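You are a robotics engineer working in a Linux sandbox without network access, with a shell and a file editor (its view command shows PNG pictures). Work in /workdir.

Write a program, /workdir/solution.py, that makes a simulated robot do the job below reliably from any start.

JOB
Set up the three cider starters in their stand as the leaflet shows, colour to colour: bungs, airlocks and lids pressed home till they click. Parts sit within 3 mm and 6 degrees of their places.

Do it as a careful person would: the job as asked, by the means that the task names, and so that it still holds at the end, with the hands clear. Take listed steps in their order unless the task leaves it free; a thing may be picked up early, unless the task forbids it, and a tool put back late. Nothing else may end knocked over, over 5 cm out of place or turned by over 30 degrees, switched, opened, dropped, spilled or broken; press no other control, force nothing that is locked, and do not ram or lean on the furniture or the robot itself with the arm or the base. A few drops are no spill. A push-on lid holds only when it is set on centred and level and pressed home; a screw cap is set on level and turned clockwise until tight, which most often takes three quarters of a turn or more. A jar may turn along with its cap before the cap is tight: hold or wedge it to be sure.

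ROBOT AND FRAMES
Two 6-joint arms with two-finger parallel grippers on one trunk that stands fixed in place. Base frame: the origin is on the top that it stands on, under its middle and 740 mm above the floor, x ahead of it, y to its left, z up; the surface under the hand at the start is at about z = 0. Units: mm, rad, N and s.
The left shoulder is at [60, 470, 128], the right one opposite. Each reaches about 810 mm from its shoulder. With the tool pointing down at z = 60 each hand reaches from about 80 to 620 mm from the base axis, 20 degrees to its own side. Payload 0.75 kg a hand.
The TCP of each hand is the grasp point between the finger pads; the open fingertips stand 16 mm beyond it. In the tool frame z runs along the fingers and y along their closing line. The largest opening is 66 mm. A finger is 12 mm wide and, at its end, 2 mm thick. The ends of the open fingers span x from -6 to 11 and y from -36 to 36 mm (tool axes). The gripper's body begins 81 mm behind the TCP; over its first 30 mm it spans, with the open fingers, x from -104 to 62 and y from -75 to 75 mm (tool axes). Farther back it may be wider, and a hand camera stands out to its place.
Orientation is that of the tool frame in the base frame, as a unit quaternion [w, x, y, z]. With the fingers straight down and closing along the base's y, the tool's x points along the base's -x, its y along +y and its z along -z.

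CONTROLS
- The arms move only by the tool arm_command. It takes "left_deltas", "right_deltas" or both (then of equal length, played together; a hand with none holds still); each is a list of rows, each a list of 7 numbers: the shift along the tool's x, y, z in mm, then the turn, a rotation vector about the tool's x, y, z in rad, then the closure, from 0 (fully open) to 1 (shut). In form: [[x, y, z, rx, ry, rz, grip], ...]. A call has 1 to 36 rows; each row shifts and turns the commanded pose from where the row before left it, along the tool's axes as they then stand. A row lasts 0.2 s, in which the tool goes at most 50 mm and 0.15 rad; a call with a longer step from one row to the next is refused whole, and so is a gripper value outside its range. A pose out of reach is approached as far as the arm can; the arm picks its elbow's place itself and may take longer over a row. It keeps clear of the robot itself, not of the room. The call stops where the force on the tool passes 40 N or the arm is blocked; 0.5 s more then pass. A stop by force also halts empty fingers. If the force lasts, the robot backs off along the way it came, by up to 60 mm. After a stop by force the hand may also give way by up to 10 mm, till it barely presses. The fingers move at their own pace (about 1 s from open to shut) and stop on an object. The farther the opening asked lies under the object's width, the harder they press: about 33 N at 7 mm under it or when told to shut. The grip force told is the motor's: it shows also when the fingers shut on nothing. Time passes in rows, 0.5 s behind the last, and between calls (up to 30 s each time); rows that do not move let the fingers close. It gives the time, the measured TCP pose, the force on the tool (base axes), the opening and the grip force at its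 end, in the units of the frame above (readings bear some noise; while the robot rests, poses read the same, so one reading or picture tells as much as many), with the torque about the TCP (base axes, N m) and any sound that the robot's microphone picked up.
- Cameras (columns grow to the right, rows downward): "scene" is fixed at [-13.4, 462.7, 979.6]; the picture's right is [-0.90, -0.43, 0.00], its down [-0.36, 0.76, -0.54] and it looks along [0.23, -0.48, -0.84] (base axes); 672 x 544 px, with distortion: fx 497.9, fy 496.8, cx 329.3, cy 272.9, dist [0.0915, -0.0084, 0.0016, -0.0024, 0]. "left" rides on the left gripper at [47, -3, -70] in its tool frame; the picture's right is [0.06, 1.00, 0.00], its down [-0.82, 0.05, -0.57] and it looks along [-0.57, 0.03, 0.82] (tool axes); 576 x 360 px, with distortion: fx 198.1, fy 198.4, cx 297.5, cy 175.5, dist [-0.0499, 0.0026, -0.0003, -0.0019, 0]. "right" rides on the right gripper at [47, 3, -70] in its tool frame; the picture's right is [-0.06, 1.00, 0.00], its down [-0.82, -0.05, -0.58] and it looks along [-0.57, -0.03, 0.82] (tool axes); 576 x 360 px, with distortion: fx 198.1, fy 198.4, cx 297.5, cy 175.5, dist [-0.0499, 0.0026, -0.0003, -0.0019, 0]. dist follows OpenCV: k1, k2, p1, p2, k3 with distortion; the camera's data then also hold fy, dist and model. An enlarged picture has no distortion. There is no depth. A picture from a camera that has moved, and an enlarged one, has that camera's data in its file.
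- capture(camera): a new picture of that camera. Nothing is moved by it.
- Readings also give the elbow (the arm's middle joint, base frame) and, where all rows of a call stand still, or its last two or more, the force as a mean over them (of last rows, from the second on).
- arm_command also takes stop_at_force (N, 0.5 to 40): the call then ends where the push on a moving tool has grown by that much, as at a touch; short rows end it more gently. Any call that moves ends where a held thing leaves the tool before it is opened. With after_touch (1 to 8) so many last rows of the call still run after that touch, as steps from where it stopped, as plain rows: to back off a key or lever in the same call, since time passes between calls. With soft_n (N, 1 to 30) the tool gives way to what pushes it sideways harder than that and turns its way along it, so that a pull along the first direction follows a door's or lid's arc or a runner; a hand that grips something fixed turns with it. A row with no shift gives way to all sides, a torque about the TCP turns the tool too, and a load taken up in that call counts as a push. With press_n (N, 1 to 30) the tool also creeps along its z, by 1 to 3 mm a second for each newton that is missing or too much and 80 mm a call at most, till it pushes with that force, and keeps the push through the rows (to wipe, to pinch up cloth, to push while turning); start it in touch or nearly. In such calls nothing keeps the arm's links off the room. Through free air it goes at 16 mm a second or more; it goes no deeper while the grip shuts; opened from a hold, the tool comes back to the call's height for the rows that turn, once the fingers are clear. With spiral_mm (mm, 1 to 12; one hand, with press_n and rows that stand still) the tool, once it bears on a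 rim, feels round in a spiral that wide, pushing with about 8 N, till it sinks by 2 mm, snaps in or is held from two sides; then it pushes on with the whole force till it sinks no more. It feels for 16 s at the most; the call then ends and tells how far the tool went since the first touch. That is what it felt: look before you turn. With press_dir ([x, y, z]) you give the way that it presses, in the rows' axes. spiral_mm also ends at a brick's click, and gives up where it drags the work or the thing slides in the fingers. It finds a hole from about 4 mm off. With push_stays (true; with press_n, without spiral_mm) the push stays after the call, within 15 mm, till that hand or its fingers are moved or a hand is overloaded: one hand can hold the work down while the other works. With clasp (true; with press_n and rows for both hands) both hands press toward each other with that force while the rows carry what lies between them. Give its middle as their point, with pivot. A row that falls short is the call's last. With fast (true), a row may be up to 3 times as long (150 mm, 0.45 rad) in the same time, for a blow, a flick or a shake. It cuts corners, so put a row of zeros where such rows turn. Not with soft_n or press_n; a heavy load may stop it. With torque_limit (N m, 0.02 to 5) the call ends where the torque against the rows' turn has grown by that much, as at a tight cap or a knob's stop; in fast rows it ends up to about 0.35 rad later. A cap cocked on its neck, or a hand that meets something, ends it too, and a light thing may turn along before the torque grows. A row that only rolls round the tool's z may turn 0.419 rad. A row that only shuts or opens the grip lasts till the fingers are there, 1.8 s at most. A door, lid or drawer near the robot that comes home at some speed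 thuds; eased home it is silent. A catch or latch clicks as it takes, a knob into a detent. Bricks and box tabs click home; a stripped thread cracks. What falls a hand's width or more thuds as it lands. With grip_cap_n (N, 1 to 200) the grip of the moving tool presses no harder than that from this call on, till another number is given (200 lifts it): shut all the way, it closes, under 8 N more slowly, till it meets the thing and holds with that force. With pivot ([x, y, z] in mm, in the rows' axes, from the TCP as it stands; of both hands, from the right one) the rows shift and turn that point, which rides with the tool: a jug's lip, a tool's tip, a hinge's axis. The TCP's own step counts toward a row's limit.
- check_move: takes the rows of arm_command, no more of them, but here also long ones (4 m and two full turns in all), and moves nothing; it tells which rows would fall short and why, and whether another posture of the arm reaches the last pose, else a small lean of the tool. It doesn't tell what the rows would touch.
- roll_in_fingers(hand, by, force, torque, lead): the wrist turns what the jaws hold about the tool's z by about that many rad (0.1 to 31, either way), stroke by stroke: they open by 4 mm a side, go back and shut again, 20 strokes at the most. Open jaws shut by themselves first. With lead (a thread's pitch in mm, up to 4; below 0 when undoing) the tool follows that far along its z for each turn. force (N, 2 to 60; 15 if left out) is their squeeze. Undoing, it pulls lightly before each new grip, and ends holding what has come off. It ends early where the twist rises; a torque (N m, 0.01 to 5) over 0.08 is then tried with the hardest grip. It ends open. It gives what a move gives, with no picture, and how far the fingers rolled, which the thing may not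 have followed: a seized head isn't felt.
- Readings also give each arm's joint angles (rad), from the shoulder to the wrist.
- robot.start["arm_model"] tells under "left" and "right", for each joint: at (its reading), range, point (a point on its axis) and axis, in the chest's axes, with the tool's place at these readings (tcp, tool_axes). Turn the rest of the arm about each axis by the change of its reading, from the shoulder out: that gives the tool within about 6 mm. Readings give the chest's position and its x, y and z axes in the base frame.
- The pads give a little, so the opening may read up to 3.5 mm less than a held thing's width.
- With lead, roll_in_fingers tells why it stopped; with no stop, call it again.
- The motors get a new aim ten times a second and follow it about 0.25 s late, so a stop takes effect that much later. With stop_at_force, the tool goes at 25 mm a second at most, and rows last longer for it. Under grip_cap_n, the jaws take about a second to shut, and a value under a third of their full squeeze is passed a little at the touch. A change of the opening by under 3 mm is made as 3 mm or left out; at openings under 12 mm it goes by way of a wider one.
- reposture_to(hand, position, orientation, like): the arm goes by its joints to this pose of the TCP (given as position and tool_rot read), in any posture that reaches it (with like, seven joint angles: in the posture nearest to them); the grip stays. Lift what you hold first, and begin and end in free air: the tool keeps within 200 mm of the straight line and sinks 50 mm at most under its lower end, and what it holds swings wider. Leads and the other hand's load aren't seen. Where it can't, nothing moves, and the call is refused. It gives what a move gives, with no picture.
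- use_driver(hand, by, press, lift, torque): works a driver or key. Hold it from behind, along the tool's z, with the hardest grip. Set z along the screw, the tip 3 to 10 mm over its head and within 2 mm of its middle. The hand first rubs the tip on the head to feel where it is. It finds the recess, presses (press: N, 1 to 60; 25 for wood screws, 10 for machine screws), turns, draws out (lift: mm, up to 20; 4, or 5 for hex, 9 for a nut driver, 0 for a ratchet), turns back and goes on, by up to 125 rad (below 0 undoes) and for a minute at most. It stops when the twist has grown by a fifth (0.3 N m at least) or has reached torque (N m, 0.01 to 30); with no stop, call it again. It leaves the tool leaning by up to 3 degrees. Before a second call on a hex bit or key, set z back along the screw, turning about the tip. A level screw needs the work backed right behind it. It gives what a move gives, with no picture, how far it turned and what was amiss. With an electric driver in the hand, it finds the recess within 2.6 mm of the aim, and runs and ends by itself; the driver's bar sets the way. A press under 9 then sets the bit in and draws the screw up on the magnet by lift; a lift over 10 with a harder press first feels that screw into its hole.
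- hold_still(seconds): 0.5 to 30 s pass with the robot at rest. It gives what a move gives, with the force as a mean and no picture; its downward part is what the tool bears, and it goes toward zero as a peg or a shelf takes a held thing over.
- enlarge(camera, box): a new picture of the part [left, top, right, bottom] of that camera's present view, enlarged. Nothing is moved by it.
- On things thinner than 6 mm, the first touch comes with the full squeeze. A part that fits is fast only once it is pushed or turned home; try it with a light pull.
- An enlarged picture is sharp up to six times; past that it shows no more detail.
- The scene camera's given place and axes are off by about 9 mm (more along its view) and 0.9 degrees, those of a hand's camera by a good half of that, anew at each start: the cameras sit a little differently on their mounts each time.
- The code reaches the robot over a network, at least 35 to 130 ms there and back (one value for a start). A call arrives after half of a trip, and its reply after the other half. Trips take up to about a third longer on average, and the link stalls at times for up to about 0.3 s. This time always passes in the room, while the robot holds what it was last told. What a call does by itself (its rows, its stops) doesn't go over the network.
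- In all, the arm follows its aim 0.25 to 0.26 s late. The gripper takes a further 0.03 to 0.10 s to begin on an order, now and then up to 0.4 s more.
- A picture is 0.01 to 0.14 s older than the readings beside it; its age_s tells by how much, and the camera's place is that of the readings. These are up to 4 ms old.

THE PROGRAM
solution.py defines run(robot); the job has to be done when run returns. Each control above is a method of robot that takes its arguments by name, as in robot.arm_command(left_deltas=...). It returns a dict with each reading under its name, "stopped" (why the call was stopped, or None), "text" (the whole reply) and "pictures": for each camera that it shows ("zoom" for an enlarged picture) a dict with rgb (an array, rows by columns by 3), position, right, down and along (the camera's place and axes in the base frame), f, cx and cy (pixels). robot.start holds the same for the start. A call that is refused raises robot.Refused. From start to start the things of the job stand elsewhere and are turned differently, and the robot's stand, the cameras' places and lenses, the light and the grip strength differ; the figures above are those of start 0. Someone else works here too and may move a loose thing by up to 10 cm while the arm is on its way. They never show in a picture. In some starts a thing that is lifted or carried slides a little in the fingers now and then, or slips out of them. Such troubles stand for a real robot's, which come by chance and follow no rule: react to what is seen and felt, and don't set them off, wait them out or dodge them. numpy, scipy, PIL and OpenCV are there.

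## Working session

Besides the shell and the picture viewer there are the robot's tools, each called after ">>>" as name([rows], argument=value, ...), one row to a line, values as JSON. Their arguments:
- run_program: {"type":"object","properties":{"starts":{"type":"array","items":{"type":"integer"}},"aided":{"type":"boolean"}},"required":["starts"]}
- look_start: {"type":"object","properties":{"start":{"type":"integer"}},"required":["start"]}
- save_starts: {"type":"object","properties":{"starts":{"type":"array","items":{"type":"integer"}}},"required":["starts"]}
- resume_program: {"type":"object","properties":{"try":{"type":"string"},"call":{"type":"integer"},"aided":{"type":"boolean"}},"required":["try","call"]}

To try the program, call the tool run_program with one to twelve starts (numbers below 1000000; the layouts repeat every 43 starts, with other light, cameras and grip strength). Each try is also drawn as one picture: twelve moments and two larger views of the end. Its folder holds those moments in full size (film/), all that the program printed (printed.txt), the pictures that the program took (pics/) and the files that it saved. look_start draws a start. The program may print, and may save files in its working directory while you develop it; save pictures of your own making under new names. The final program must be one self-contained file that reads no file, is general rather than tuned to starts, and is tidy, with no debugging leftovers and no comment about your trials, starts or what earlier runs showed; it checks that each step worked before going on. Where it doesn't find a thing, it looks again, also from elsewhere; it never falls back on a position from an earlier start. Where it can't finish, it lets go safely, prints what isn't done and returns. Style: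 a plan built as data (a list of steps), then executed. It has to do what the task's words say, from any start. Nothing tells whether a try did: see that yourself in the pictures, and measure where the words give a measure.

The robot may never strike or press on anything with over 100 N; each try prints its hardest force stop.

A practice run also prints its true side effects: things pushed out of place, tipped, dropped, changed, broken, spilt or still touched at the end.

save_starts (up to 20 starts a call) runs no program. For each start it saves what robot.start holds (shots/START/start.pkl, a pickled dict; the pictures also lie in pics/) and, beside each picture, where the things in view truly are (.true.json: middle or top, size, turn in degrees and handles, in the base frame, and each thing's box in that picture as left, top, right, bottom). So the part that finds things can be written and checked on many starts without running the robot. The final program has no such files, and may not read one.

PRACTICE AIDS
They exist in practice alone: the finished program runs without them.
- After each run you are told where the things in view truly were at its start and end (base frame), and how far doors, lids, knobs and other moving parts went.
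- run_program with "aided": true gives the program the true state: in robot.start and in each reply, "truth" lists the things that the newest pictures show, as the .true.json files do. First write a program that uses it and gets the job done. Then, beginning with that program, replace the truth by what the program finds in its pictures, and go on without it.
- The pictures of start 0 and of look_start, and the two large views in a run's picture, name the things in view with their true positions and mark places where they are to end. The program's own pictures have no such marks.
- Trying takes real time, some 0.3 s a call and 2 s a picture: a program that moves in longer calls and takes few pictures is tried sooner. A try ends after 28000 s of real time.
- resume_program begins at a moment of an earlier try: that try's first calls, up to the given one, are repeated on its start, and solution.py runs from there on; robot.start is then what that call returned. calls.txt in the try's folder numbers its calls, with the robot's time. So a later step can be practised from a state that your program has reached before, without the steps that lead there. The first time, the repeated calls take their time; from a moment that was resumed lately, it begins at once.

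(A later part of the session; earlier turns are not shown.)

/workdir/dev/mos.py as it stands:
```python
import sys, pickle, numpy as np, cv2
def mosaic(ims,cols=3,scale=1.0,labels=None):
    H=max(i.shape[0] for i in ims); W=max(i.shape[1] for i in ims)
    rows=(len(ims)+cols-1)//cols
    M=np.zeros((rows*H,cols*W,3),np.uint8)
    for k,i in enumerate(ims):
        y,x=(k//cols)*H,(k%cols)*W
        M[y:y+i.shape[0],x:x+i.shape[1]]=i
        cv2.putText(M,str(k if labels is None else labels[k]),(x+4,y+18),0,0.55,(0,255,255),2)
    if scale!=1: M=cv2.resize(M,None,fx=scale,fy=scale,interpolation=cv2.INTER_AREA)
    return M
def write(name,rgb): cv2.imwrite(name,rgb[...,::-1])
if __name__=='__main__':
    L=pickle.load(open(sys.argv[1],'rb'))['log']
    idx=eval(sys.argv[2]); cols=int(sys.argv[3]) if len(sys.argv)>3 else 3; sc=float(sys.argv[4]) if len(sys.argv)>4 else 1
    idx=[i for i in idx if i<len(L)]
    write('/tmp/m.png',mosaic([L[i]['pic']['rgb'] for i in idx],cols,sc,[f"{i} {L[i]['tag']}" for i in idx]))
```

```bash
cd /workdir && cat src/90_job.py dev/full.py dev/rec.py dev/lib.py dev/simplan.py
```

```text
# --------------------------------------------------------------------- job

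class Job:
    """The skills that carry out the steps."""

    ON_TABLE = np.r_[4, 4, 0.5, 0.005, 0.005, 0.1]
    IN_SOCKET = np.r_[3, 3, 0.6, 0.002, 0.002, 0.002]
    IN_HAND = np.r_[1, 0.7, 1, 0.015, 0.03, 0.015]
    SLID = np.r_[4, 1, 4, 0.03, 0.15, 0.03]
    HARDEST_PUSH = 36
    TRIES = 6

    def __init__(self, robot):
        self.world = World(robot)

    # Moving about

    def travel(self, arm, goal):
        self.park(self.world.other(arm))
        arm.follow(route(self.world, arm, goal), 0.6 if arm.held else 1.0)
        arm.wait()

    def park(self, arm):
        goal = self.world.station(arm, *World.PARK)
        if abs(arm.q - goal).max() > 0.1:
            arm.follow(route(self.world, arm, goal))

    def let_go(self, arm, opening):
        arm.relax()
        arm.set_opening(opening)
        arm.held = None
        arm.rise()

    # Looking

    def see_part(self, arm, thing, reach):
        """Measures a loose part that should lie within reach of its known place."""
        view, edges = arm.zoom(place(thing.pose, surface(thing.kind))), CLOSE_UPS[thing.kind]
        start = best_shift([view], edges, thing.colour, thing.pose, grid(span(-reach, reach, 1), span(-reach, reach, 1), [0]), 3)
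        fit = fit_shape([view], edges, thing.colour, thing.pose, self.ON_TABLE, (8, 5, 3, 2), start)
        if fit.support < 0.5 or fit.in_sight < 0.4:
            self.world.lose(thing)
            raise Trouble("the %s is not where it was" % thing)
        thing.pose = nudge(resting(thing.kind, fit.pose), (fit.pose[2, 3] - resting(thing.kind, fit.pose)[2, 3]) * Z)
        return fit

    def see_held(self, arm):
        """Measures how the part sits in the hand.  Gives how far it has slid, in mm."""
        thing, before = arm.held, arm.in_hand
        squash = 1 if thing.kind == "bottle" else min((arm.opening + 1) / FITTINGS[thing.kind].width, 1)
        edges = [edge.moved(scale=[1, squash, 1]) for edge in CLOSE_UPS[thing.kind]]
        view = arm.zoom(place(arm.pose @ before, surface(thing.kind)))
        view.pose = arm.camera_in_hand()
        start = best_shift([view], edges, thing.colour, before, grid(span(-3, 3, 0.5), span(-2, 2, 0.5), [0]), 3)
        fit = fit_shape([view], edges, thing.colour, before, self.IN_HAND, (8, 5, 3, 2), start)
        for turn in span(-0.9, 0.9, 0.15) if fit.support < 0.6 else ():
            guess = nudge(before, turn=turn * Y)
            guess = best_shift([view], edges, thing.colour, guess, grid(span(-14, 14, 1), [0], span(-14, 14, 2)), 3)
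            other = fit_shape([view], edges, thing.colour, guess, self.SLID, (8, 5, 3, 2))
            if other.support > max(fit.support + 0.05, 0.65) and other.in_sight > 0.4:
                fit = other
        if fit.support > 0.45:
            arm.hold(thing, fit.pose)
        return max(norm(origin(arm.in_hand) - origin(before)), 40 * norm(axis(arm.in_hand) - axis(before)))

    def see_stand(self, arm):
        world, view = self.world, arm.look()
        for thing in world.parts:
            if thing.starter or thing is arm.held:
                view.block([Edge(surface(thing.kind))], thing.pose if thing.starter else arm.pose @ arm.in_hand)
        start = best_shift([view], CLOSE_UPS["stand"], None, world.stand.pose, grid(span(-6, 6, 1), span(-6, 6, 1), [0]))
        fit = fit_shape([view], CLOSE_UPS["stand"], None, world.stand.pose, [4, 4, 0.5, 0.002, 0.002, 0.03], (4, 3, 2), start)
        if fit.support < 0.4:
            world.lose(world.stand)
            raise Trouble("the stand is not where it was")
        world.move_stand(fit.pose)
        return fit

    def see_starter(self, arm, colour):
        """Measures where a starter's top is, and so checks that its topmost part is there."""
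        world = self.world
        top = world.starter(colour)[-1]
        foot, edges = frame(world.feet[colour]), STARTERS[top.kind]
        view = arm.zoom(place(foot, np.vstack([edge.points for edge in edges])))
        if arm.held:
            view.block([Edge(rings((size[0], z - size[1]), (size[0], z + size[1]))) for size, z in SOLIDS[arm.held.kind]],
                       arm.pose @ arm.in_hand)
        start = best_shift([view], edges, colour, foot, grid(span(-7, 7, 0.7), span(-7, 7, 0.7), [0]), 3)
        fit = fit_shape([view], edges, colour, frame(origin(foot) * [1, 1, 0]), self.IN_SOCKET, (8, 5, 3, 2), start)
        if fit.support < 0.4:
            raise Trouble("the %s does not sit as it should" % top)
        world.move_starter(colour, origin(fit.pose))
        return view

    def search(self, thing):
        """Looks for a lost thing from one place after another, first near where it was."""
        world, views = self.world, []
        for arm, q in world.lookouts(thing):
            try:
                self.travel(arm, q)
            except Trouble:
                continue
            views.append(arm.look())
            if world.find_stand(views) if thing is world.stand else world.find_parts(views, [thing]):
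                return
        raise Trouble("the %s is nowhere to be seen" % thing)

    # Handling

    def pick(self, thing, colour, direct):
        way, grip = plan_pick(self.world, thing, self.world.goal(thing.kind, colour), direct), GRIPS[thing.kind]
        arm = way.arm
        arm.set_opening(grip.opening)
        self.travel(arm, way.above)
        arm.look()
        self.see_part(arm, thing, 8)
        arm.descend(thing.pose @ way.hand, (28,))
        arm.wait()
        self.see_part(arm, thing, 3)
        arm.descend(thing.pose @ way.hand, (10, 0))
        arm.set_opening(0, grip.squeeze)
        arm.wait()
        if not arm.grips(thing):
            raise Trouble("the fingers missed the %s" % thing)
        pose = inverse(arm.pose) @ thing.pose
        arm.hold(thing, frame(origin(pose) * [1, 0, 1], rot(swing(axis(pose), unit(axis(pose) * [1, 0, 1]))) @ pose[:3, :3]))
        self.world.lose(thing)
        arm.rise()
        self.see_held(arm)

    def put(self, arm, colour, direct):
        thing, goal = arm.held, self.world.goal(arm.held.kind, colour)
        way = plan_put(self.world, arm, goal, direct)
        self.travel(arm, way.above)
        arm.look()
        if self.see_held(arm) > 4:
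            raise Trouble("the %s slid in the fingers" % thing)
        if way.pose is goal:
            self.insert(arm, colour)
        else:
            arm.descend(arm.aim(way.pose), (25, 10, 4))
            arm.lower(arm.aim(way.pose), -1, 1.0)
            thing.pose = resting(thing.kind, arm.pose @ arm.in_hand)
            self.let_go(arm, GRIPS[thing.kind].opening)

    def insert(self, arm, colour):
        world, thing, fitting = self.world, arm.held, FITTINGS[arm.held.kind]
        if fitting.sight < HOVER:
            arm.descend(arm.aim(world.seat(thing.kind, colour)), (fitting.sight + 10, fitting.sight))
            arm.wait()
        if thing.kind == "bottle":
            self.see_stand(arm)
        else:
            self.see_starter(arm, colour)
        hand, clicks = arm.aim(world.seat(thing.kind, colour)), arm.clicks
        arm.descend(hand, [fitting.entry + h for h in (20, 9, 3) if fitting.entry + h < fitting.sight - 3])
        far_enough = fitting.let_go + min(4, (fitting.entry - fitting.let_go) / 2)
        for radius in (2, 3.5, None):
            if arm.lower(hand, fitting.let_go) < far_enough:
                break
            if radius is None:
                raise Trouble("the %s does not go in" % thing)
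            arm.stir(hand, radius, 2.0)
        if fitting.push:
            arm.push_home(hand, fitting.push, clicks)
        thing.starter, thing.home = colour, arm.clicks > clicks or thing.kind not in PRESSES
        thing.pose = world.seat(thing.kind, colour)
        self.let_go(arm, fitting.width + 6 if thing.kind == "bell" else GRIPS[thing.kind].opening)
        self.see_starter(arm, colour)

    def press(self, thing):
        way, grip = plan_press(self.world, thing), PRESSES[thing.kind]
        arm = way.arm
        arm.set_opening(grip.opening)
        self.travel(arm, way.above)
        self.see_starter(arm, thing.starter)
        hand, clicks = thing.pose @ way.hand, arm.clicks
        arm.descend(hand, (22, 10, 1 if grip.squeeze else 5))
        try:
            if grip.squeeze:
                arm.set_opening(0, grip.squeeze)
            arm.push_home(hand, self.HARDEST_PUSH, clicks)
        finally:
            thing.home = arm.clicks > clicks
        self.let_go(arm, grip.opening)
        self.see_starter(arm, thing.starter)
        if not thing.home:
            raise Trouble("the %s does not click" % thing)

    def recover(self, kind):
        """After a mishap: finds out what the hands still hold, and takes them up into the clear."""
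        for arm in self.world.arms:
            arm.wait()
            if arm.held and not arm.grips(arm.held):
                arm.held.last_seen, arm.held = origin(arm.pose), None
            if not arm.held and arm.closure == 1:
                arm.relax()
                arm.set_opening(GRIPS[kind].opening)
            if self.world.travel_room(arm, arm.q[None])[0] < 15:
                arm.rise()

    def advance(self, thing, colour, direct):
        """Does the next thing that brings a part nearer to its place, whatever state it is in."""
        holder = next((arm for arm in self.world.arms if arm.held), None)
        try:
            if self.world.stand.pose is None:
                self.search(self.world.stand)
            elif holder:
                self.put(holder, colour, direct)
            elif thing.pose is None:
                self.search(thing)
            elif thing.starter:
                self.press(thing)
            else:
                self.pick(thing, colour, direct)
        except Trouble as trouble:
            print("%s: %s" % (thing, trouble))
            self.world.mishaps += 1
            self.recover(thing.kind)

    def work(self, thing, colour, direct, done):
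        self.world.mishaps = 0
        for _ in range(4 * self.TRIES):
            if not done() and self.world.mishaps < self.TRIES:
                self.advance(thing, colour, direct)
        return done()

    # The steps of the plan

    def make_room(self, kind):
        """Moves those parts to the free table that the starters would hem in."""
        world = self.world
        for thing, colour in zip([t for t in world.parts if t.kind == kind], COLOURS):
            self.work(thing, colour, False, lambda: thing.pose is not None and not hemmed_in(world, thing))
        return True

    def part_for(self, kind, colour):
        seat = origin(self.world.seat(kind, colour))
        fitting = [t for t in self.world.parts if t.kind == kind and t.colour in (colour, "white") and t.starter in (colour, None)]
        return min(fitting, key=lambda t: (not t.starter, np.inf if t.pose is None else norm(origin(t.pose) - seat)))

    def fit_all(self, kind):
        """Brings the three parts of a kind home; one that fails is tried again after the others."""
        for colour in plan_order(self.world, kind) * 2:
            thing = self.part_for(kind, colour)
            self.work(thing, colour, True, lambda: thing.home)
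        return all(thing.home for thing in self.world.parts if thing.kind == kind)


def run(robot):
    job = Job(robot)
    job.world.first_survey()
    for action, kind in PLAN:
        if not getattr(job, action)(kind):
            break
    for arm in job.world.arms:
        job.park(arm)
    print("Not done:", [str(t) for t in job.world.parts if not t.home])

# ---- dev instrumentation
import json
DEV=type('D',(),{})(); DEV.R=None; DEV.G=frame(); DEV.lines=[]; DEV.truth={}; DEV.seen=[]
def note(*a):
    DEV.lines.append('%4d t%4.0f '%(len(DEV.R.log),DEV.R.t)+' '.join(str(x) for x in a))
def true_of(t,near=None):
    for e in DEV.R.log[:-12:-1]:
        c=[x for k,cc,x in truth_list(e['reply']) if (k,cc)==(t.kind,t.colour)]
        if c:
            x=min(c,key=lambda x:0 if near is None else norm(np.array(x['centre'])-near))
            return np.array(x['centre']),x['tilt']
    return np.full(3,np.nan),-1
def vs(t,pose):
    if pose is None: return 'lost'
    p=origin(DEV.G@pose); c,tilt=true_of(t,p)
    return 'est-true %s tilt %.0f/%s true %s'%((p-c).round(1),np.degrees(np.arccos(np.clip(pose[2,2],-1,1))),tilt,c)
def wrap_(cls,name,before=None,after=None):
    f=getattr(cls,name)
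    def g(self,*a,**k):
        if before: before(self,*a,**k)
        try: r=f(self,*a,**k)
        except Trouble as e:
            if after and name.startswith('see_'): after(self,None,*a,**k)
            raise
        if after: after(self,r,*a,**k)
        return r
    setattr(cls,name,g)
_fit=fit_shape
def fit_shape(views,edges,colour,guess,*a,**k):
    r=_fit(views,edges,colour,guess,*a,**k); DEV.fit=r
    if DEV.R and DEV.R.tag and len(views)==1 and DEV.R.log[-1]['name'] in('capture','enlarge') and DEV.inside:
        DEV.R.log[-1].setdefault('fits',[]).append(dict(pose=views[0].pose,edges=[(e.points,e.ink,e.inner,e.seen_from) for e in edges],colour=colour,guess=guess,fit=r.pose,support=r.support,blocked=np.packbits(views[0].ink['blocked']>0),light=views[0].light))
    return r
DEV.inside=False
def tag(s): DEV.R.tag=s; DEV.inside=True
def sup():
    DEV.inside=False; F=DEV.R.log[-1].get('fits') or [dict(support=-1)]
    return 'sup %.2f/%.2f'%(F[0]['support'],max(f['support'] for f in F))
def lean_(hand): return round(np.degrees(np.arctan2(-hand[2,0],-hand[2,2])))
wrap_(Job,'see_part',lambda s,a,t,r:(tag('part %s'%t),setattr(DEV,'p0',t.pose)),lambda s,f,a,t,r:note('  see_part',t,sup(),'moved',None if t.pose is None else gap(DEV.p0,t.pose)[:3].round(1),vs(t,t.pose)))
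wrap_(Job,'see_held',lambda s,a:(tag('held %s'%a.held),setattr(DEV,'p0',a.in_hand)),lambda s,f,a:note('  see_held',a.held,sup(),'w',a.opening,'dG',(origin(a.in_hand)-origin(DEV.p0)).round(1),np.degrees(swing(axis(DEV.p0),axis(a.in_hand))).round(0),vs(a.held,a.pose@a.in_hand)))
wrap_(Job,'see_stand',lambda s,a:tag('stand'),lambda s,f,a:note('  see_stand',sup(),vs(s.world.stand,s.world.stand.pose)))
wrap_(Job,'see_starter',lambda s,a,c:(tag('top %s'%s.world.starter(c)[-1]),setattr(DEV,'top',s.world.starter(c)[-1]),setattr(DEV,'p0',s.world.feet[c])),lambda s,f,a,c:note('  see_starter',DEV.top,sup(),'moved',(s.world.feet[c]-DEV.p0).round(1),vs(DEV.top,DEV.top.pose)))
for n in ('pick','press','search'): wrap_(Job,n,lambda s,t,*a,n=n:(note(n.upper(),t,*a),setattr(DEV.R,'tag',n+' '+str(t))))
wrap_(Job,'put',lambda s,a,*r:(note('PUT',a.held,*r,a.name,'lean',lean_(inverse(a.in_hand))),setattr(DEV.R,'tag','put '+str(a.held))))
class Abort(BaseException): pass
DEV.mishaps=0; DEV.limit=10
def _rec(s,*k):
    note('RECOVER',sys.exc_info()[1]); DEV.mishaps+=1
    if DEV.mishaps>=DEV.limit: raise Abort()
wrap_(Job,'recover',_rec)
def _time(s,*a,**k):
    if DEV.R.t>2600: raise Abort()
wrap_(Job,'travel',_time)
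wrap_(Job,'travel',None,lambda s,r,a,g:note('  at',a.name,origin(a.pose).round(0),'q',a.q.round(2),'miss',gap(a.true_pose(g),a.pose)[:3].round(1)))
wrap_(Arm,'descend',None,lambda s,r,p,h:note('    descend',h[-1],'miss',gap(nudge(p,h[-1]*Z),s.pose)[:3].round(1),np.degrees(gap(p,s.pose)[3:]).round(1)))
def _sunk(s,r,p,st,push=0.):
    e=DEV.R.log[-1]['reply']; t=s.held
    note('    sink %.1f push %.0f'%(st,push),'off',gap(p,s.pose)[:3].round(1),np.degrees(gap(p,s.pose)[3:]).round(1),'Fz',e[s.name+'_force'][2],e.get('heard',''))
wrap_(Arm,'sink',None,_sunk)
wrap_(Arm,'stir',None,lambda s,r,p,rad,push:note('    STIR',rad,'off',gap(p,s.pose)[:3].round(1)))
def _cmd(s,r,rows,**k):
    if r['stopped'] or r.get('heard'): note('    !!',s.name,r['stopped'],r.get('heard'),'F',r[s.name+'_force'],'w',s.opening)
wrap_(Arm,'command',None,_cmd)
def _surveyed(w,r): DEV.G=check_world(w,dict(truth=list({(x['name'],tuple(x['centre'])):x for e in DEV.R.log for x in e['reply'].get('truth') or []}.values())))
wrap_(World,'first_survey',None,_surveyed)
import sys
_run=run
def run(robot):
    R=DEV.R=Rec(robot)
    try: _run(R)
    except Abort: print('ABORT')
    except Exception: print(traceback.format_exc()[-1500:])
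    finally:
        print('calls',len(R.log),'t',R.t)
        open('trace.txt','w').write('\n'.join(DEV.lines)+'\n')
        for e in R.log:
            for p in e['reply'].get('pictures',{}).values(): p['jpg']=cv2.imencode('.webp',np.asarray(p.pop('rgb')),[cv2.IMWRITE_WEBP_QUALITY,101])[1]
        R.save(G=DEV.G)

import pickle, time, traceback
np.set_printoptions(suppress=True, linewidth=200, precision=2)
class Rec:
    """dev wrapper: records every call"""
    def __init__(s, robot): s.robot=robot; s.start=robot.start; s.Refused=robot.Refused; s.log=[]; s.tag=''; s.truth={}; s.t=0
    def __getattr__(s, name):
        def f(**k):
            r=getattr(s.robot,name)(**k)
            s.t=r.get('t',s.t)
            s.log.append(dict(name=name,args=k,reply=r,tag=s.tag))
            return r
        return f
    def save(s, **more):
        pickle.dump(dict(start=s.start,log=s.log,**more),open('log.pkl','wb'))
def truth_list(start):
    out=[]
    for t in start.get('truth') or []:
        n=t['name']; w=n.split()
        kind={'bottle stand':'stand','float bell':'bell','airlock holder':'holder','leaflet':'leaflet'}.get(n) or {'bottle':'bottle','bung':'bung','airlock':'airlock','lid':'lid'}.get(w[-1])
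        out.append((kind,w[0] if w[0] in COLOURS else ('white' if kind=='bell' else None),t))
    return out
def check_world(w,start):
    T=truth_list(start); A=[];B=[];N=[]
    for t in w.parts+[w.stand]:
        cand=[np.array(x['centre'][:2]) for k,c,x in T if k==t.kind and c==t.colour]
        if t.pose is None: print('   MISSING',t)
        elif cand: A.append(origin(t.pose)[:2]); B.append(min(cand,key=lambda p:norm(p-A[-1]))); N.append(str(t))
    if not A: return frame()
    A=np.array(A);B=np.array(B); ok=norm(A-B)<40
    for _ in range(2):
        a,b=A[ok]-A[ok].mean(0),B[ok]-B[ok].mean(0); th=np.arctan2((a[:,0]*b[:,1]-a[:,1]*b[:,0]).sum(),(a*b).sum())
        R=rot(th*Z)[:2,:2]; t=B[ok].mean(0)-R@A[ok].mean(0); e=norm(A@R.T+t-B); ok=e<6
    print('gauge',t.round(1),np.degrees(th).round(2),'err',e.round(1),'BAD' if e.max()>5 else '',[n for n,x in zip(N,e) if x>5],'walls',w.walls,'holder',None if w.holder.pose is None else origin(w.holder.pose)[:2],'leaflet',None if w.leaflet.pose is None else origin(w.leaflet.pose)[:2])
    return frame(np.r_[t,0],rot(th*Z))
import sys, pickle, glob, time, numpy as np, cv2
sys.path.insert(0,'/workdir/dev')
from mos import mosaic, write
for _f in sorted(glob.glob('/workdir/src/*.py')):
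    exec(compile(open(_f).read(),_f,'exec'))
class FakeRobot:
    def __init__(s,start): s.start=start
def load(path):
    D=pickle.load(open(path,'rb')); robot=FakeRobot(D['start'])
    arms={h:Arm(robot,h) for h in HANDS}; views=[]
    for e in D['log']:
        v=View(e['pic']); a=arms[e['cam']]
        v.arm,v.q,v.tag,v.opening=a,e['q'],e['tag'],e['w']; v.pose=a.camera_pose(v.q); views.append(v)
    return robot,arms,views
def inkpic(v):
    im=np.zeros(v.rgb.shape,np.float32)
    for n,c in dict(table=(70,60,40),wood=(120,60,0),dark=(0,0,90),white=(255,255,255),red=(255,0,0),green=(0,255,0),yellow=(255,255,0)).items():
        w=v.ink[n][...,None]/255.; im=im*(1-w)+w*np.array(c)
    return im.astype(np.uint8)
def truth_list(start):
    out=[]
    for t in start['truth']:
        n=t['name']; w=n.split()
        kind={'bottle stand':'stand','float bell':'bell','airlock holder':'holder','leaflet':'leaflet'}.get(n) or {'bottle':'bottle','bung':'bung','airlock':'airlock','lid':'lid'}[w[-1]]
        out.append((kind,w[0] if w[0] in COLOURS else ('white' if kind=='bell' else None),t))
    return out
def draw(im,v,edges,colour,pose,c=(255,0,255),S=1):
    for ink,pts,px,nr,keep in v.contour(edges,colour,pose):
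        for p in px[keep]: cv2.circle(im,tuple(np.round((p+.5)*S-.5).astype(int)),0 if S==1 else 1,c,-1)
def load_cal(path):
    r,arms,V=load(path+'/log.pkl'); C=pickle.load(open(path+'/cal.pkl','rb'))
    for h,a in arms.items(): a.errors=C['errors'][h]
    for v in V: v.pose=v.arm.camera_pose(v.q)
    return r,arms,V,C['G']
exec(open('/workdir/dev/rec.py').read())
class Replay:
    """plays back a recorded log"""
    class Refused(Exception): pass
        D=loadlog(path); s.start=D['start']; s.log=D['log']; s.i=0; s.D=D
    def __getattr__(s,name):
        def f(**k):
            while s.log[s.i]['name']!=name: s.i+=1
            s.i+=1; return s.log[s.i-1]['reply']
        return f
def logview(L,i,light=None):
    e=L[i]
    if e['name']=='enlarge' and light is None:
        k=max(k for k in range(i) if L[k]['name']=='capture'); light=View(list(L[k]['reply']['pictures'].values())[0]).light
    v=View(list(e['reply']['pictures'].values())[0],light); v.pose=e['pose']; return v
def loadlog(path):
    D=pickle.load(open(path+'/log.pkl','rb'))
    for e in D['log']:
        for p in e['reply'].get('pictures',{}).values():
            if 'jpg' in p: p['rgb']=cv2.imdecode(p.pop('jpg'),cv2.IMREAD_COLOR)
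    return D
exec(open('/workdir/dev/lib.py').read())
import json,os
def layout(st):
    s=pickle.load(open(f'/workdir/shots/{st}/start.pkl','rb')); T={}
    def add(things):
        for k,c,t in truth_list(dict(truth=things)): T.setdefault((k,c,tuple(t['centre'][:2]) if k=='bell' else 0),t)
    for f in glob.glob(f'/workdir/shots/{st}/pics/*.true.json'): add(json.load(open(f))['things'])
    return s,T
def world_of(st):
    s,T=layout(st); job=Job(FakeRobot(s)); w=job.world; w.walls=np.array([690,620,-570.])
    for (k,c,_),t in T.items():
        pose=frame(t['centre'],rot(np.radians(t['yaw'])*Z)@rot(np.radians(t['tilt'])*Y))
        if k=='stand': w.move_stand(pose)
        elif k=='holder': w.holder.pose=pose
        elif k=='leaflet':
            yaw=wrap(np.radians(t['yaw'])*2)/2; yaw=yaw if abs(yaw)<.8 else wrap(2*(yaw+np.pi/2))/2
            w.leaflet.pose=frame(np.array(t['centre'])*[1,1,0]-46*heading(yaw),rot(yaw*Z))
        else: next(p for p in w.parts if (p.kind,p.colour)==(k,c) and p.pose is None).pose=pose
    for a in w.arms: a.q=w.station(a,*w.PARK)
    return job,w
def lean_of(way): return int(round(np.degrees(np.arctan2(-way.hand[2,0],-way.hand[2,2]))))
def sim(st):
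    job,w=world_of(st); out=[]; t0=time.time(); miss=[str(t) for t in w.parts if t.pose is None]; wp=[]
    def go(a,q):
        o=w.other(a); pk=w.station(o,*w.PARK)
        if abs(o.q-pk).max()>.1: wp.append(len(route(w,o,pk))); o.q=pk
        wp.append(len(route(w,a,q))); a.q=q
    def move(t,c,direct):
        txt=''; goal=w.goal(t.kind,c)
        for leg in range(3):
            way=plan_pick(w,t,goal,direct); a=way.arm; a.opening=GRIPS[t.kind].opening; go(a,way.above); a.hold(t,inverse(way.hand)); t.pose=None; a.opening=FITTINGS[t.kind].width
            put=plan_put(w,a,goal,direct); txt+='%s%d(%.0f,%.0f)'%(a.name[0].upper(),lean_of(way),way.cost,put.cost); go(a,put.above); a.held=None; a.opening=GRIPS[t.kind].opening
            t.pose=put.pose
            if put.pose is goal or not direct and not hemmed_in(w,t): return txt
            txt+='>'
        return txt+'LOOP'
    for action,kind in PLAN:
        line=[]
        if action=='make_room':
            for t,c in zip([t for t in w.parts if t.kind==kind],COLOURS):
                if t.pose is not None and hemmed_in(w,t): out.append('  ASIDE %s %s %s %s'%(t,origin(t.pose),move(t,c,False),origin(t.pose)))
            continue
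        for c in plan_order(w,kind):
            t=job.part_for(kind,c); txt=c[0]+':'
            try:
              txt+='?' if t.pose is None else move(t,c,True)
              t.starter=c; t.pose=w.seat(kind,c)
              if kind in PRESSES:
                way=plan_press(w,t); txt+='p%s%d(%.0f)'%(way.arm.name[0],lean_of(way),way.cost); way.arm.opening=PRESSES[t.kind].opening; go(way.arm,way.above)
            except Trouble as e:
                txt+=' FAIL %s %s'%(e,None if t.pose is None else origin(t.pose)); t.starter=c; t.pose=w.seat(kind,c)
                for a in w.arms: a.held=None; a.q=w.station(a,*w.PARK)
            line.append(txt)
        out.append('  %-8s'%kind+'  '.join(line))
    return 'start %d stand %s %.0fs waypoints max %d %s\n'%(st,origin(w.stand.pose)[:2],time.time()-t0,max(wp),miss)+'\n'.join(out)
if __name__=='__main__':
    from multiprocessing import Pool
    with Pool(2) as p:
        for r in p.imap(sim,[int(a) for a in sys.argv[1:]]): print(r)
```

View /workdir/start0/pics/000_scene.png

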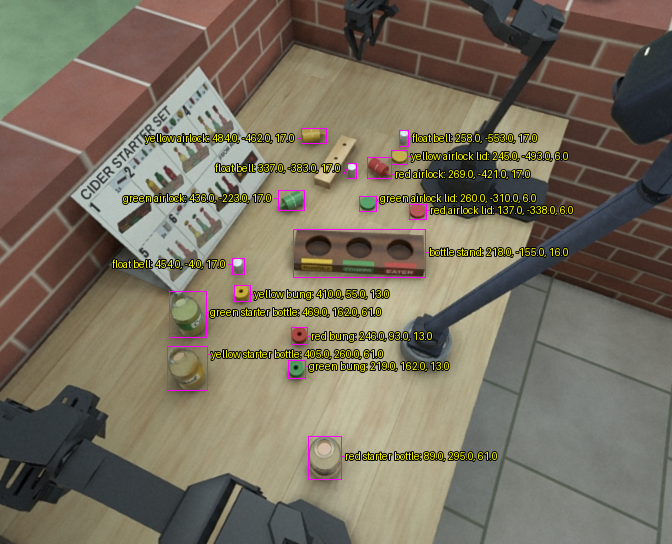

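```bash
cd /workdir && ls runs/ && ls runs/019_start2 && head -120 runs/019_start2/trace.txt | cut -c1-170
```

```text
002_start0
003_start1
004_start0
005_start0
006_start1
006_start3
006_start8
007_start10
007_start12
007_start15
007_start3
007_start7
007_start8
008_start12
009_start12
010_start0
010_start1
010_start10
010_start11
010_start2
010_start3
010_start4
010_start5
010_start6
010_start7
010_start8
010_start9
011_start3
011_start6
012_start3
012_start6
013_start6
014_start6
015_start6
016_start3
016_start6
017_start6
018_start14
018_start2
018_start5
018_start6
019_start0
019_start1
019_start14
019_start2
019_start3
019_start5
calls.txt
film
film.png
log.pkl
pics
printed.txt
solution.py
trace.txt
  64 t  87 PICK green bottle green True
  67 t 121   at left [395. 192. 174.] q [-0.69  0.13  1.6   0.    1.21  0.07] miss [-1.3  1.4 -3.5]
  69 t 121   see_part green bottle sup 0.68/0.68 moved [-0.2  0.3  0.4] est-true [ 0.9 -0.   0.6] tilt 0/0 true [391. 194.  61.]
  74 t 126     descend 28 miss [-0.2  0.5 -0.1] [-0.3 -0.2 -0.2]
  76 t 126   see_part green bottle sup 0.58/0.58 moved [-1.   0.5  2.3] est-true [-0.1  0.4  2.9] tilt 0/0 true [391. 194.  61.]
  81 t 131     descend 0 miss [ 0.4 -0.7  0.8] [0.5 0.1 0.3]
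  86 t 135   see_held green bottle sup 0.57/0.59 w 33.7 dG [ 0.3 -0.5 -1.2] [-0. -1.  0.] est-true [-0.7  1.2  3.8] tilt 1/1 true [390. 194. 113.]
  86 t 135 PUT green bottle green True left lean 10
  88 t 140   at left [216.  79. 184.] q [-1.2   0.09  1.62  0.    1.25  0.1 ] miss [-0.9  1.1  0.2]
  90 t 140   see_held green bottle sup 0.59/0.59 w 33.7 dG [ 0.2  0.1 -1.4] [ 0. -1. -0.] est-true [-0.4  1.3  5.2] tilt 1/1 true [211.  85. 120.]
  91 t 140   see_stand sup 0.85/0.85 est-true [ 0.1 -1.1 -0.6] tilt 0/0 true [211.  81.  16.]
  94 t 143     descend 27 miss [ 0.5 -0.5 -0.4] [ 0.  -0.2  0.1]
  95 t 144     sink 6.0 push 2 off [ 0.1  1.1 17.8] [0.2 0.1 0.2] Fz 1.4 
  96 t 145     sink 6.0 push 2 off [-0.3  1.9  8.4] [0.3 0.1 0.2] Fz 3.1 
  97 t 146     sink 6.0 push 2 off [-0.   0.3  7. ] [-0.7 -0.1  0.3] Fz 18.0 
  98 t 146     sink 6.0 push 2 off [ 0.3 -0.2  6.7] [-0.9 -0.2 -0.1] Fz 18.1 
  99 t 151     STIR 2 off [-0.9  1.3  6.3]
 100 t 152     sink 6.0 push 2 off [-0.5  0.9  6.5] [-1.3 -0.3  0.1] Fz 17.4 
 101 t 157     STIR 3.5 off [-0.4  0.7  6.5]
 102 t 158     sink 6.0 push 2 off [-0.5  0.6  6.5] [-0.7 -0.2 -0. ] Fz 16.3 
 102 t 158 RECOVER the green bottle does not go in
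 106 t 162 PUT green bottle green True left lean 10
 108 t 164   at left [218.  77. 183.] q [-1.21  0.11  1.6   0.05  1.27 -0.2 ] miss [0.3 0.4 0.8]
 110 t 164   see_held green bottle sup 0.49/0.65 w 33.7 dG [-1.2  0.5  1. ] [-0. -1.  0.] est-true [-0.6  1.4  4.8] tilt 1/1 true [213.  82. 119.]
 111 t 164   see_stand sup 0.88/0.88 est-true [ 0.   0.2 -0.8] tilt 0/0 true [211.  81.  16.]
 114 t 168     descend 27 miss [0.5 0.1 0.4] [ 0.4  0.  -0.1]
 115 t 169     sink 6.0 push 2 off [-0.6  0.1 20.2] [0.1 0.2 0.2] Fz 2.6 
 116 t 170     sink 6.0 push 2 off [-0.7  0.7 12.2] [0.1 0.3 0.2] Fz 2.1 
 117 t 170     sink 6.0 push 2 off [-0.7  0.8  5.6] [0.1 0.2 0.1] Fz 8.5 
 118 t 171     sink 5.6 push 2 off [-0.2 -0.1  5.7] [-0.6 -0.1  0.1] Fz 17.8 
 119 t 176     STIR 2 off [-0.4  0.6  5.7]
 120 t 177     sink 5.7 push 2 off [-0.4  1.   5.8] [-0.8  0.1  0.3] Fz 16.2 
 121 t 182     STIR 3.5 off [-0.9  0.5  5.6]
 122 t 183     sink 5.6 push 2 off [-0.1  0.3  5.6] [-0.9 -0.2  0.2] Fz 12.1 
 122 t 183 RECOVER the green bottle does not go in
 126 t 186 PUT green bottle green True left lean 9
 128 t 194   at left [217.  85. 186.] q [-1.26  0.22  1.43  0.16  1.54 -2.09] miss [-0.8 -1.4  3.2]
 130 t 194   see_held green bottle sup 0.59/0.59 w 33.7 dG [-1.8  0.5  3.8] [-0.  1.  0.] est-true [0.6 0.9 0.3] tilt 1/1 true [211.  84. 123.]
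 130 t 194 RECOVER the green bottle slid in the fingers
 132 t 197 PUT green bottle green True left lean 9
 135 t 212   at left [214.  84. 186.] q [-1.14  0.24  1.41 -0.11  1.58  1.97] miss [ 1.4  1.1 -0.1]
 137 t 212   see_held green bottle sup 0.60/0.60 w 33.7 dG [ 0.4 -0.1 -0.7] [-0. -0.  0.] est-true [-0.9 -0.6  1.1] tilt 0/0 true [214.  87. 123.]
 138 t 212   see_stand sup 0.89/0.89 est-true [ 0.1  0.2 -0.1] tilt 0/0 true [210.  81.  16.]
 145 t 219     descend 27 miss [ 1.2 -0.8  0.9] [ 0.3 -0.3  0.1]
 146 t 220     sink 6.0 push 2 off [ 0.9  0.2 21.7] [ 0.2 -0.3  0.2] Fz 1.8 
 147 t 221     sink 6.0 push 2 off [ 0.9 -0.9 13.7] [ 0.2 -0.1 -0.2] Fz 2.3 
 148 t 222     sink 6.0 push 2 off [0.3 0.3 5.8] [ 0.  -0.1 -0.1] Fz 1.7 
 149 t 222     sink 5.8 push 2 off [1.6 0.7 1.1] [-0.3 -0.1 -0.1] Fz 10.9 
 150 t 223     sink 1.1 push 2 off [1.6 0.7 1.1] [-0.3 -0.1 -0.1] Fz 8.1 
 155 t 228   see_starter green bottle sup 0.68/0.68 moved [ 1.1 -0.3  1.1] est-true [-0.8 -1.1  0.9] tilt 0/0 true [212.  86.  69.]
 155 t 228 PICK yellow bottle yellow True
 158 t 234   at left [ 48. 284. 181.] q [-1.65 -0.58  2.25  0.02  1.46 -0.11] miss [-0.3 -3.5  4.9]
 160 t 234   see_part yellow bottle sup 0.76/0.76 moved [ 0.3 -0.1  0.6] est-true [ 0.2 -0.4  1. ] tilt 0/0 true [ 45. 293.  61.]
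 164 t 238     descend 28 miss [ 0.8 -0.2  0.9] [ 0.2 -0.  -0. ]
 166 t 238   see_part yellow bottle sup 0.74/0.74 moved [ 0.1 -0.1 -0.2] est-true [ 0.3 -0.5  0.7] tilt 0/0 true [ 45. 293.  61.]
 169 t 241     descend 0 miss [-0.3 -0.3 -0.4] [-0.3 -0.1  0.3]
 174 t 245   see_held yellow bottle sup 0.70/0.70 w 32.6 dG [0.1 0.3 0.6] [-0. -0.  0.] est-true [-0.8 -0.2  0. ] tilt 0/0 true [ 47. 295. 113.]
 174 t 245 PUT yellow bottle yellow True left lean 0
 176 t 252   at left [120.  81. 184.] q [-1.43  0.12  1.58  0.03  1.45 -1.47] miss [-0.3 -0.6 -1.1]
 178 t 252   see_held yellow bottle sup 0.67/0.67 w 32.6 dG [-0.3 -0.   0.6] [ 0.  0. -0.] est-true [ 1.2  0.1 -0.3] tilt 0/0 true [114.  84. 123.]
 179 t 252   see_stand sup 0.93/0.93 est-true [0.4 0.5 0.2] tilt 0/0 true [210.  81.  16.]
 182 t 255     descend 27 miss [-0.5 -0.3  1.4] [-0.1 -0.1 -0.1]
 183 t 256     sink 6.0 push 2 off [ 0.5  0.8 20.9] [0.2 0.  0.2] Fz 2.2 
 184 t 257     sink 6.0 push 2 off [-0.1 -0.2 14.2] [0.3 0.1 0.2] Fz 1.0 
 185 t 257     sink 6.0 push 2 off [ 0.1 -0.   8.4] [0.3 0.1 0.1] Fz 1.5 
 186 t 258     sink 6.0 push 2 off [-0.1 -1.   2.2] [0.3 0.1 0.1] Fz 1.7 
 187 t 259     sink 2.2 push 2 off [-0.5 -0.3 -0.6] [0.3 0.1 0.1] Fz 1.5 
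 192 t 263   see_starter yellow bottle sup 0.78/0.78 moved [-1.   0.8 -0.5] est-true [ 0.4  0.4 -0.2] tilt 0/0 true [114.  85.  69.]
 192 t 263 PICK red bottle red True
 195 t 269   at left [316. 472. 178.] q [-0.   -0.33  2.08  0.03  1.39 -0.04] miss [-1.1  1.2  1.5]
 197 t 269   see_part red bottle sup 0.73/0.73 moved [ 0.6 -0.3  0.4] est-true [0.  0.6 0.5] tilt 0/0 true [312. 472.  61.]
 198 t 271     descend 28 miss [-0.5 -0.7  0.5] [-0.1 -0.1 -0.2]
 200 t 271   see_part red bottle sup 0.71/0.71 moved [ 0.3 -0.4  0.1] est-true [0.3 0.2 0.6] tilt 0/0 true [312. 472.  61.]
 202 t 273     descend 0 miss [-0.5 -0.3  1.4] [-0.  -0.1  0. ]
 207 t 278   see_held red bottle sup 0.65/0.65 w 33.1 dG [-0.2  0.5  0.2] [-1. -0. -0.] est-true [ 0.1  0.4 -0.1] tilt 1/1 true [310. 472. 114.]
 207 t 278 PUT red bottle red True left lean 0
 209 t 284   at left [313.  85. 182.] q [-1.    0.35  1.25  0.02  1.55 -0.78] miss [ 1.5  1.1 -2.9]
 211 t 284   see_held red bottle sup 0.72/0.72 w 33.1 dG [-0.  -0.   0.5] [ 0.  0. -0.] est-true [ 0.7 -0.2  0.2] tilt 0/0 true [306.  88. 121.]
 212 t 284   see_stand sup 0.91/0.91 est-true [1.1 0.1 0.5] tilt 0/0 true [210.  81.  16.]
 215 t 287     descend 27 miss [0.9 0.2 1.2] [-0.1 -0.1  0. ]
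 216 t 288     sink 6.0 push 2 off [ 0.1 -1.3 20.3] [0.1 0.3 0. ] Fz 2.4 
 217 t 289     sink 6.0 push 2 off [-0.6 -1.1 15.8] [0.1 0.1 0.1] Fz 0.4 
 218 t 290     sink 6.0 push 2 off [-1.  -0.6 10.3] [0.1 0.1 0.1] Fz -0.1 
 219 t 291     sink 6.0 push 2 off [-0.  -0.8  3.5] [0.4 0.5 0.2] Fz 0.4 
 220 t 291     sink 3.5 push 2 off [-0.  -0.3  0.3] [0.4 0.4 0.1] Fz -1.6 
 225 t 296   see_starter red bottle sup 0.81/0.81 moved [-0.6  1.4  0.1] est-true [0.4 0.3 0.5] tilt 0/0 true [305.  87.  69.]
 225 t 296 PICK yellow bung yellow True
 228 t 305   at left [297. 271.  84.] q [-0.71 -0.05  2.14  0.03  1.05  0.11] miss [ 2.1  0.5 -1.7]
 230 t 305   see_part yellow bung sup 1.00/1.00 moved [ 0.4 -0.6  0.3] est-true [ 0.3 -0.8  0.3] tilt 0/0 true [290. 275.  13.]
 232 t 307     descend 28 miss [-0.1 -0.  -0.1] [ 0.3 -0.  -0.4]
 234 t 307   see_part yellow bung sup 1.00/1.00 moved [ 0.   0.2 -0. ] est-true [ 0.3 -0.5  0.3] tilt 0/0 true [290. 275.  13.]
 236 t 309     descend 0 miss [-0.7  0.2 -0.1] [-0.1  0.   0.1]
 241 t 314   see_held yellow bung sup 1.00/1.00 w 30.1 dG [ 0.   0.1 -0.1] [-0.  0. -0.] est-true [ 0.  -0.1 -0.2] tilt 0/0 true [288. 274.  68.]
 241 t 314 PUT yellow bung yellow True left lean 0
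 243 t 320   at left [120.  81. 202.] q [-1.43  0.12  1.52  0.03  1.52  0.1 ] miss [ 0.3  0.1 -0.1]
 245 t 320   see_held yellow bung sup 0.88/0.88 w 30.1 dG [ 0.1  0.  -0.1] [-0.  0. -0.] est-true [-0.5 -0.7 -0. ] tilt 0/0 true [117.  85. 188.]
 246 t 320   see_starter yellow bottle sup 0.75/0.75 moved [-1.3  0.3 -1.9] est-true [ 0.8 -0.6 -1.4] tilt 0/0 true [114.  85.  69.]
 251 t 325     descend 15 miss [ 0.5  0.4 -1.3] [ 0.7 -0.3  0.2]
 252 t 326     sink 6.0 push 2 off [-0.1 -0.6  9.3] [ 0.1 -0.1  0.2] Fz 3.9 
 253 t 327     sink 6.0 push 2 off [-0.3 -0.4  5.6] [-0.   0.   0.2] Fz 4.9 
 254 t 328     sink 4.6 push 2 off [-0.2 -0.8  2.9] [-0.1  0.1  0.3] Fz 7.5 
 255 t 328     sink 1.9 push 2 off [-0.2 -0.7  2.8] [-0.1  0.1  0.3] Fz 10.1 
 260 t 333   see_starter yellow bung sup 0.80/0.80 moved [ 0.2 -0.8  2.6] est-true [-0.  -1.4  0.3] tilt 0/0 true [115.  85. 132.]
 260 t 333 PRESS yellow bung
 263 t 336   at left [119.  77. 220.] q [-1.42 -0.02  1.64 -0.01  1.32  0.12] miss [0.5 0.2 2.5]
 264 t 336   see_starter yellow bung sup 0.80/0.80 moved [-0.1  0.1  0.5] est-true [-0.2 -1.3  0.7] tilt 0/0 true [115.  85. 132.]
 267 t 339     descend 5 miss [0.  0.6 1.2] [ 0.1  0.  -0.1]
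 268 t 340     sink 6.0 push 0 off [-0.3 -0.7  1.1] [ 0.1  0.  -0.1] Fz 4.0 
 269 t 341     sink 1.0 push 4 off [-0.4 -0.6  0.2] [ 0.1  0.  -0.1] Fz 2.0 
 270 t 342     sink 1.0 push 7 off [-0.6  0.3  0.1] [-0.   0.1 -0.1] Fz 9.6 
 271 t 342     sink 1.0 push 10 off [-0.4  0.2 -0.3] [-0.1  0.   0.1] Fz 17.8 
 272 t 343     !! left None snap F [1.2, -13.1, 25.5] w 17.8
 272 t 343     sink 1.0 push 14 off [-0.1  0.6 -0.7] [-0.   0.1  0.1] Fz 25.5 snap
 277 t 347   see_starter yellow bung sup 0.83/0.83 moved [ 0.1  0.6 -1.3] est-true [-0.1 -0.7  0.4] tilt 0/0 true [115.  85. 131.]
 277 t 347 PICK green bung green True
 280 t 353   at left [279. 184.  86.] q [-0.93  0.1   1.94  0.03  1.1  -0.42] miss [ 3.  -0.7  0.5]
 282 t 353   see_part green bung sup 1.00/1.00 moved [ 0.5 -0.6  0.4] est-true [ 0.7 -0.6  0.4] tilt 0/0 true [270. 188.  13.]
 285 t 356     descend 28 miss [ 0.1  0.4 -0.6] [-0.1  0.3 -0. ]
 287 t 357   see_part green bung sup 1.00/1.00 moved [0.2 0.2 0.1] est-true [ 0.9 -0.5  0.5] tilt 0/0 true [270. 188.  13.]
 289 t 359     descend 0 miss [ 0.5  0.  -1.2] [0.  0.1 0.4]
```

```bash
cd /workdir && grep -v "sink\|descend" runs/019_start0/trace.txt | cut -c1-165 | head -70
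```

```text
  64 t  82 PICK red bottle red True
  68 t 119   at left [ 93. 294. 178.] q [-1.68 -0.18  2.09  0.3   1.85 -2.63] miss [-1.4 -3.4  0.5]
  70 t 119   see_part red bottle sup 0.57/0.57 moved [ 0.7  2.1 -0.3] est-true [1.1 2.  0.1] tilt 0/0 true [ 89. 295.  61.]
  74 t 122   see_part red bottle sup 0.59/0.59 moved [-0.4 -0.1 -0.3] est-true [ 0.6  1.9 -0.2] tilt 0/0 true [ 89. 295.  61.]
  81 t 128   see_held red bottle sup 0.58/0.58 w 32.9 dG [ 0.2 -0.1 -0.8] [-0.  0.  0.] est-true [0.  0.8 0.3] tilt 1/0 true [ 87. 298. 113.]
  81 t 128 PUT red bottle red True left lean 38
  84 t 144   at left [ 140. -191.  181.] q [-1.44  0.78  0.67 -0.07  1.07  0.25] miss [ 2.2 -0.  -1.6]
  86 t 144   see_held red bottle sup 0.61/0.61 w 32.9 dG [-0.1 -0.   0.4] [ 0.  1. -0.] est-true [0.4 0.  0. ] tilt 1/1 true [ 132. -192.  122.]
  87 t 144   see_stand sup 0.00/0.00 lost
  87 t 144 RECOVER the stand is not where it was
  89 t 146 SEARCH stand
  92 t 161   at left [261.  79. 278.] q [-0.86  0.38  1.01 -0.59  1.9  -1.09] miss [ 1.4  1.4 -1.7]
  93 t 161 PUT red bottle red True left lean 39
  96 t 175   at left [ 135. -190.  182.] q [-1.39  0.83  0.58 -0.27  1.16  0.58] miss [-2.6  0.6 -0.7]
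  98 t 175   see_held red bottle sup 0.30/0.63 w 32.9 dG [0. 0. 0.] [0. 0. 0.] est-true [ 3.9 12.6 -1.5] tilt 1/16 true [ 124. -204.  124.]
  99 t 175   see_stand sup 0.00/0.00 lost
  99 t 175 RECOVER the stand is not where it was
 101 t 177 SEARCH stand
 102 t 192     !! left stopped in row 4 (left hand): the force on the tool passed its limit at 40 N (the readings are from after the stop); the commanded pose is now
 105 t 232   at left [368. 213. 275.] q [-0.94  0.01  1.49  0.49  1.48 -1.08] miss [-4.5 -2.8 -7. ]
 108 t 239   at left [430. 269. 282.] q [-0.71  0.19  1.21  0.44  1.71 -1.35] miss [1.4 0.5 2.8]
 112 t 264   at left [272. 381. 310.] q [-0.53 -0.63  1.91  0.15  1.5  -0.85] miss [-0.9  1.3 -1.4]
 115 t 272   at left [300. 396. 290.] q [-0.67 -0.44  1.87  0.47  1.64 -1.69] miss [ 0.9 -0.6  0.1]
 116 t 272 RECOVER the stand is nowhere to be seen
 118 t 278 SEARCH stand
 121 t 301   at left [ 55. 181. 226.] q [-1.55 -0.38  2.   -0.04  1.29 -1.97] miss [ 3.3  0.5 -4.3]
 122 t 301 PUT red bottle red True left lean 39
 124 t 314   at left [ 138. -190.  180.] q [-1.5   0.76  0.72  0.16  1.03 -0.14] miss [ 0.4 -0.2 -2.8]
 126 t 314   see_held red bottle sup 0.28/0.60 w 32.9 dG [0. 0. 0.] [0. 0. 0.] est-true [-3.4 12.7 -0.6] tilt 1/16 true [ 134. -204.  121.]
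 127 t 314   see_stand sup 0.61/0.61 est-true [-1.9  2.3 -0.3] tilt 0/0 true [ 218. -155.   16.]
 134 t 325     STIR 2 off [ 0.6  1.1 23. ]
 136 t 330     STIR 3.5 off [-0.2  1.6 22.9]
 137 t 331 RECOVER the red bottle does not go in
 141 t 335 PUT red bottle red True left lean 39
 143 t 339   at left [ 138. -189.  183.] q [-1.38  0.81  0.61 -0.28  1.14  0.59] miss [1.5 0.3 0.9]
 145 t 339   see_held red bottle sup 0.44/0.61 w 32.5 dG [0. 0. 0.] [0. 0. 0.] est-true [ 1.   7.  -0.1] tilt 0/8 true [ 130. -198.  124.]
 146 t 339   see_stand sup 0.00/0.00 lost
 146 t 339 RECOVER the stand is not where it was
 148 t 341 SEARCH stand
 149 t 363     !! left stopped in row 4 (left hand): the force on the tool passed its limit at 40 N (the readings are from after the stop); the commanded pose is now
 152 t 379   at left [306. 431. 263.] q [ 0.04 -0.43  1.91 -0.26  1.6   1.37] miss [-1.5 -1.5 -7. ]
 156 t 401   at left [317. 370. 288.] q [-0.31 -0.17  1.58 -0.1   1.88  1.56] miss [ 0.3  1.2 -0.9]
 157 t 401 PUT red bottle red True left lean 39
 160 t 415   at left [ 142. -176.  179.] q [-1.37  0.75  0.74 -0.29  1.1   0.63] miss [-3.5 -1.6 -3.7]
 162 t 415   see_held red bottle sup 0.37/0.61 w 32.5 dG [0. 0. 0.] [0. 0. 0.] est-true [1.2 6.4 0.6] tilt 1/7 true [ 134. -184.  119.]
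 163 t 415   see_stand sup 0.00/0.00 lost
 163 t 415 RECOVER the stand is not where it was
 165 t 417 SEARCH stand
 170 t 456   at left [219.  89. 273.] q [-1.43  0.34  1.06  0.58  1.96  1.47] miss [-1.6  1.4 -5.8]
 173 t 463   at left [348. 176. 282.] q [-1.04  0.28  1.11  0.55  1.9   1.66] miss [2.5 0.4 2.1]
 177 t 478   at left [320. 365. 231.] q [-0.19 -0.1   1.74 -0.3   1.79 -0.36] miss [1.8 3.4 0.7]
 178 t 478 PUT red bottle green True left lean 39
 181 t 492   at left [ 224. -150.  179.] q [-1.33  0.63  0.95  0.05  0.92  0.07] miss [-5.2  1.8 -3.8]
 183 t 492   see_held red bottle sup 0.42/0.68 w 32.5 dG [-5.8  0.2  4.1] [-1. -9.  1.] est-true [0.6 0.7 0.9] tilt 8/8 true [ 219. -159.  119.]
 183 t 492 RECOVER the red bottle slid in the fingers
 185 t 494 PUT red bottle green True left lean 30
 187 t 497   at left [ 233. -155.  183.] q [-1.31  0.81  0.55  0.01  1.27  0.09] miss [ 1.9 -1.   0.9]
 189 t 497   see_held red bottle sup 0.62/0.62 w 32.5 dG [-0.1 -0.1 -0.5] [ 0. -0. -0.] est-true [-0.4  0.2  0.7] tilt 1/1 true [ 225. -156.  124.]
 190 t 497   see_stand sup 0.89/0.89 est-true [-0.5  0.7 -0.3] tilt 0/0 true [ 218. -155.   16.]
 203 t 509   see_starter red bottle sup 0.57/0.57 moved [-0.1 -0.4 -0.4] est-true [ 0.8 -0.5 -0.7] tilt 0/0 true [ 218. -158.   69.]
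 203 t 509 PICK green bottle green True
 206 t 514   at left [476. 167. 178.] q [-0.76  0.19  1.64  0.47  0.77 -0.64] miss [0.9 0.4 1.4]
 208 t 514   see_part green bottle sup 0.58/0.58 moved [ 0.5 -0.1 -0.4] est-true [ 1.   0.2 -0.1] tilt 0/0 true [469. 162.  61.]
 211 t 516   see_part green bottle sup 0.52/0.52 moved [-0. -0. -0.] est-true [ 1.   0.2 -0.2] tilt 0/0 true [469. 162.  61.]
 220 t 524   see_held green bottle sup 0.68/0.68 w 33.5 dG [1.6 0.3 1.5] [-0.  3.  0.] est-true [ 0.8  1.1 -3. ] tilt 4/1 true [466. 163. 108.]
 220 t 524 PUT green bottle green True left lean 41
 220 t 524 RECOVER no clear way for the left arm
 222 t 532 PUT green bottle green True left lean 41
 222 t 532 RECOVER no clear way for the left arm
 224 t 538 PUT green bottle green True left lean 41
```

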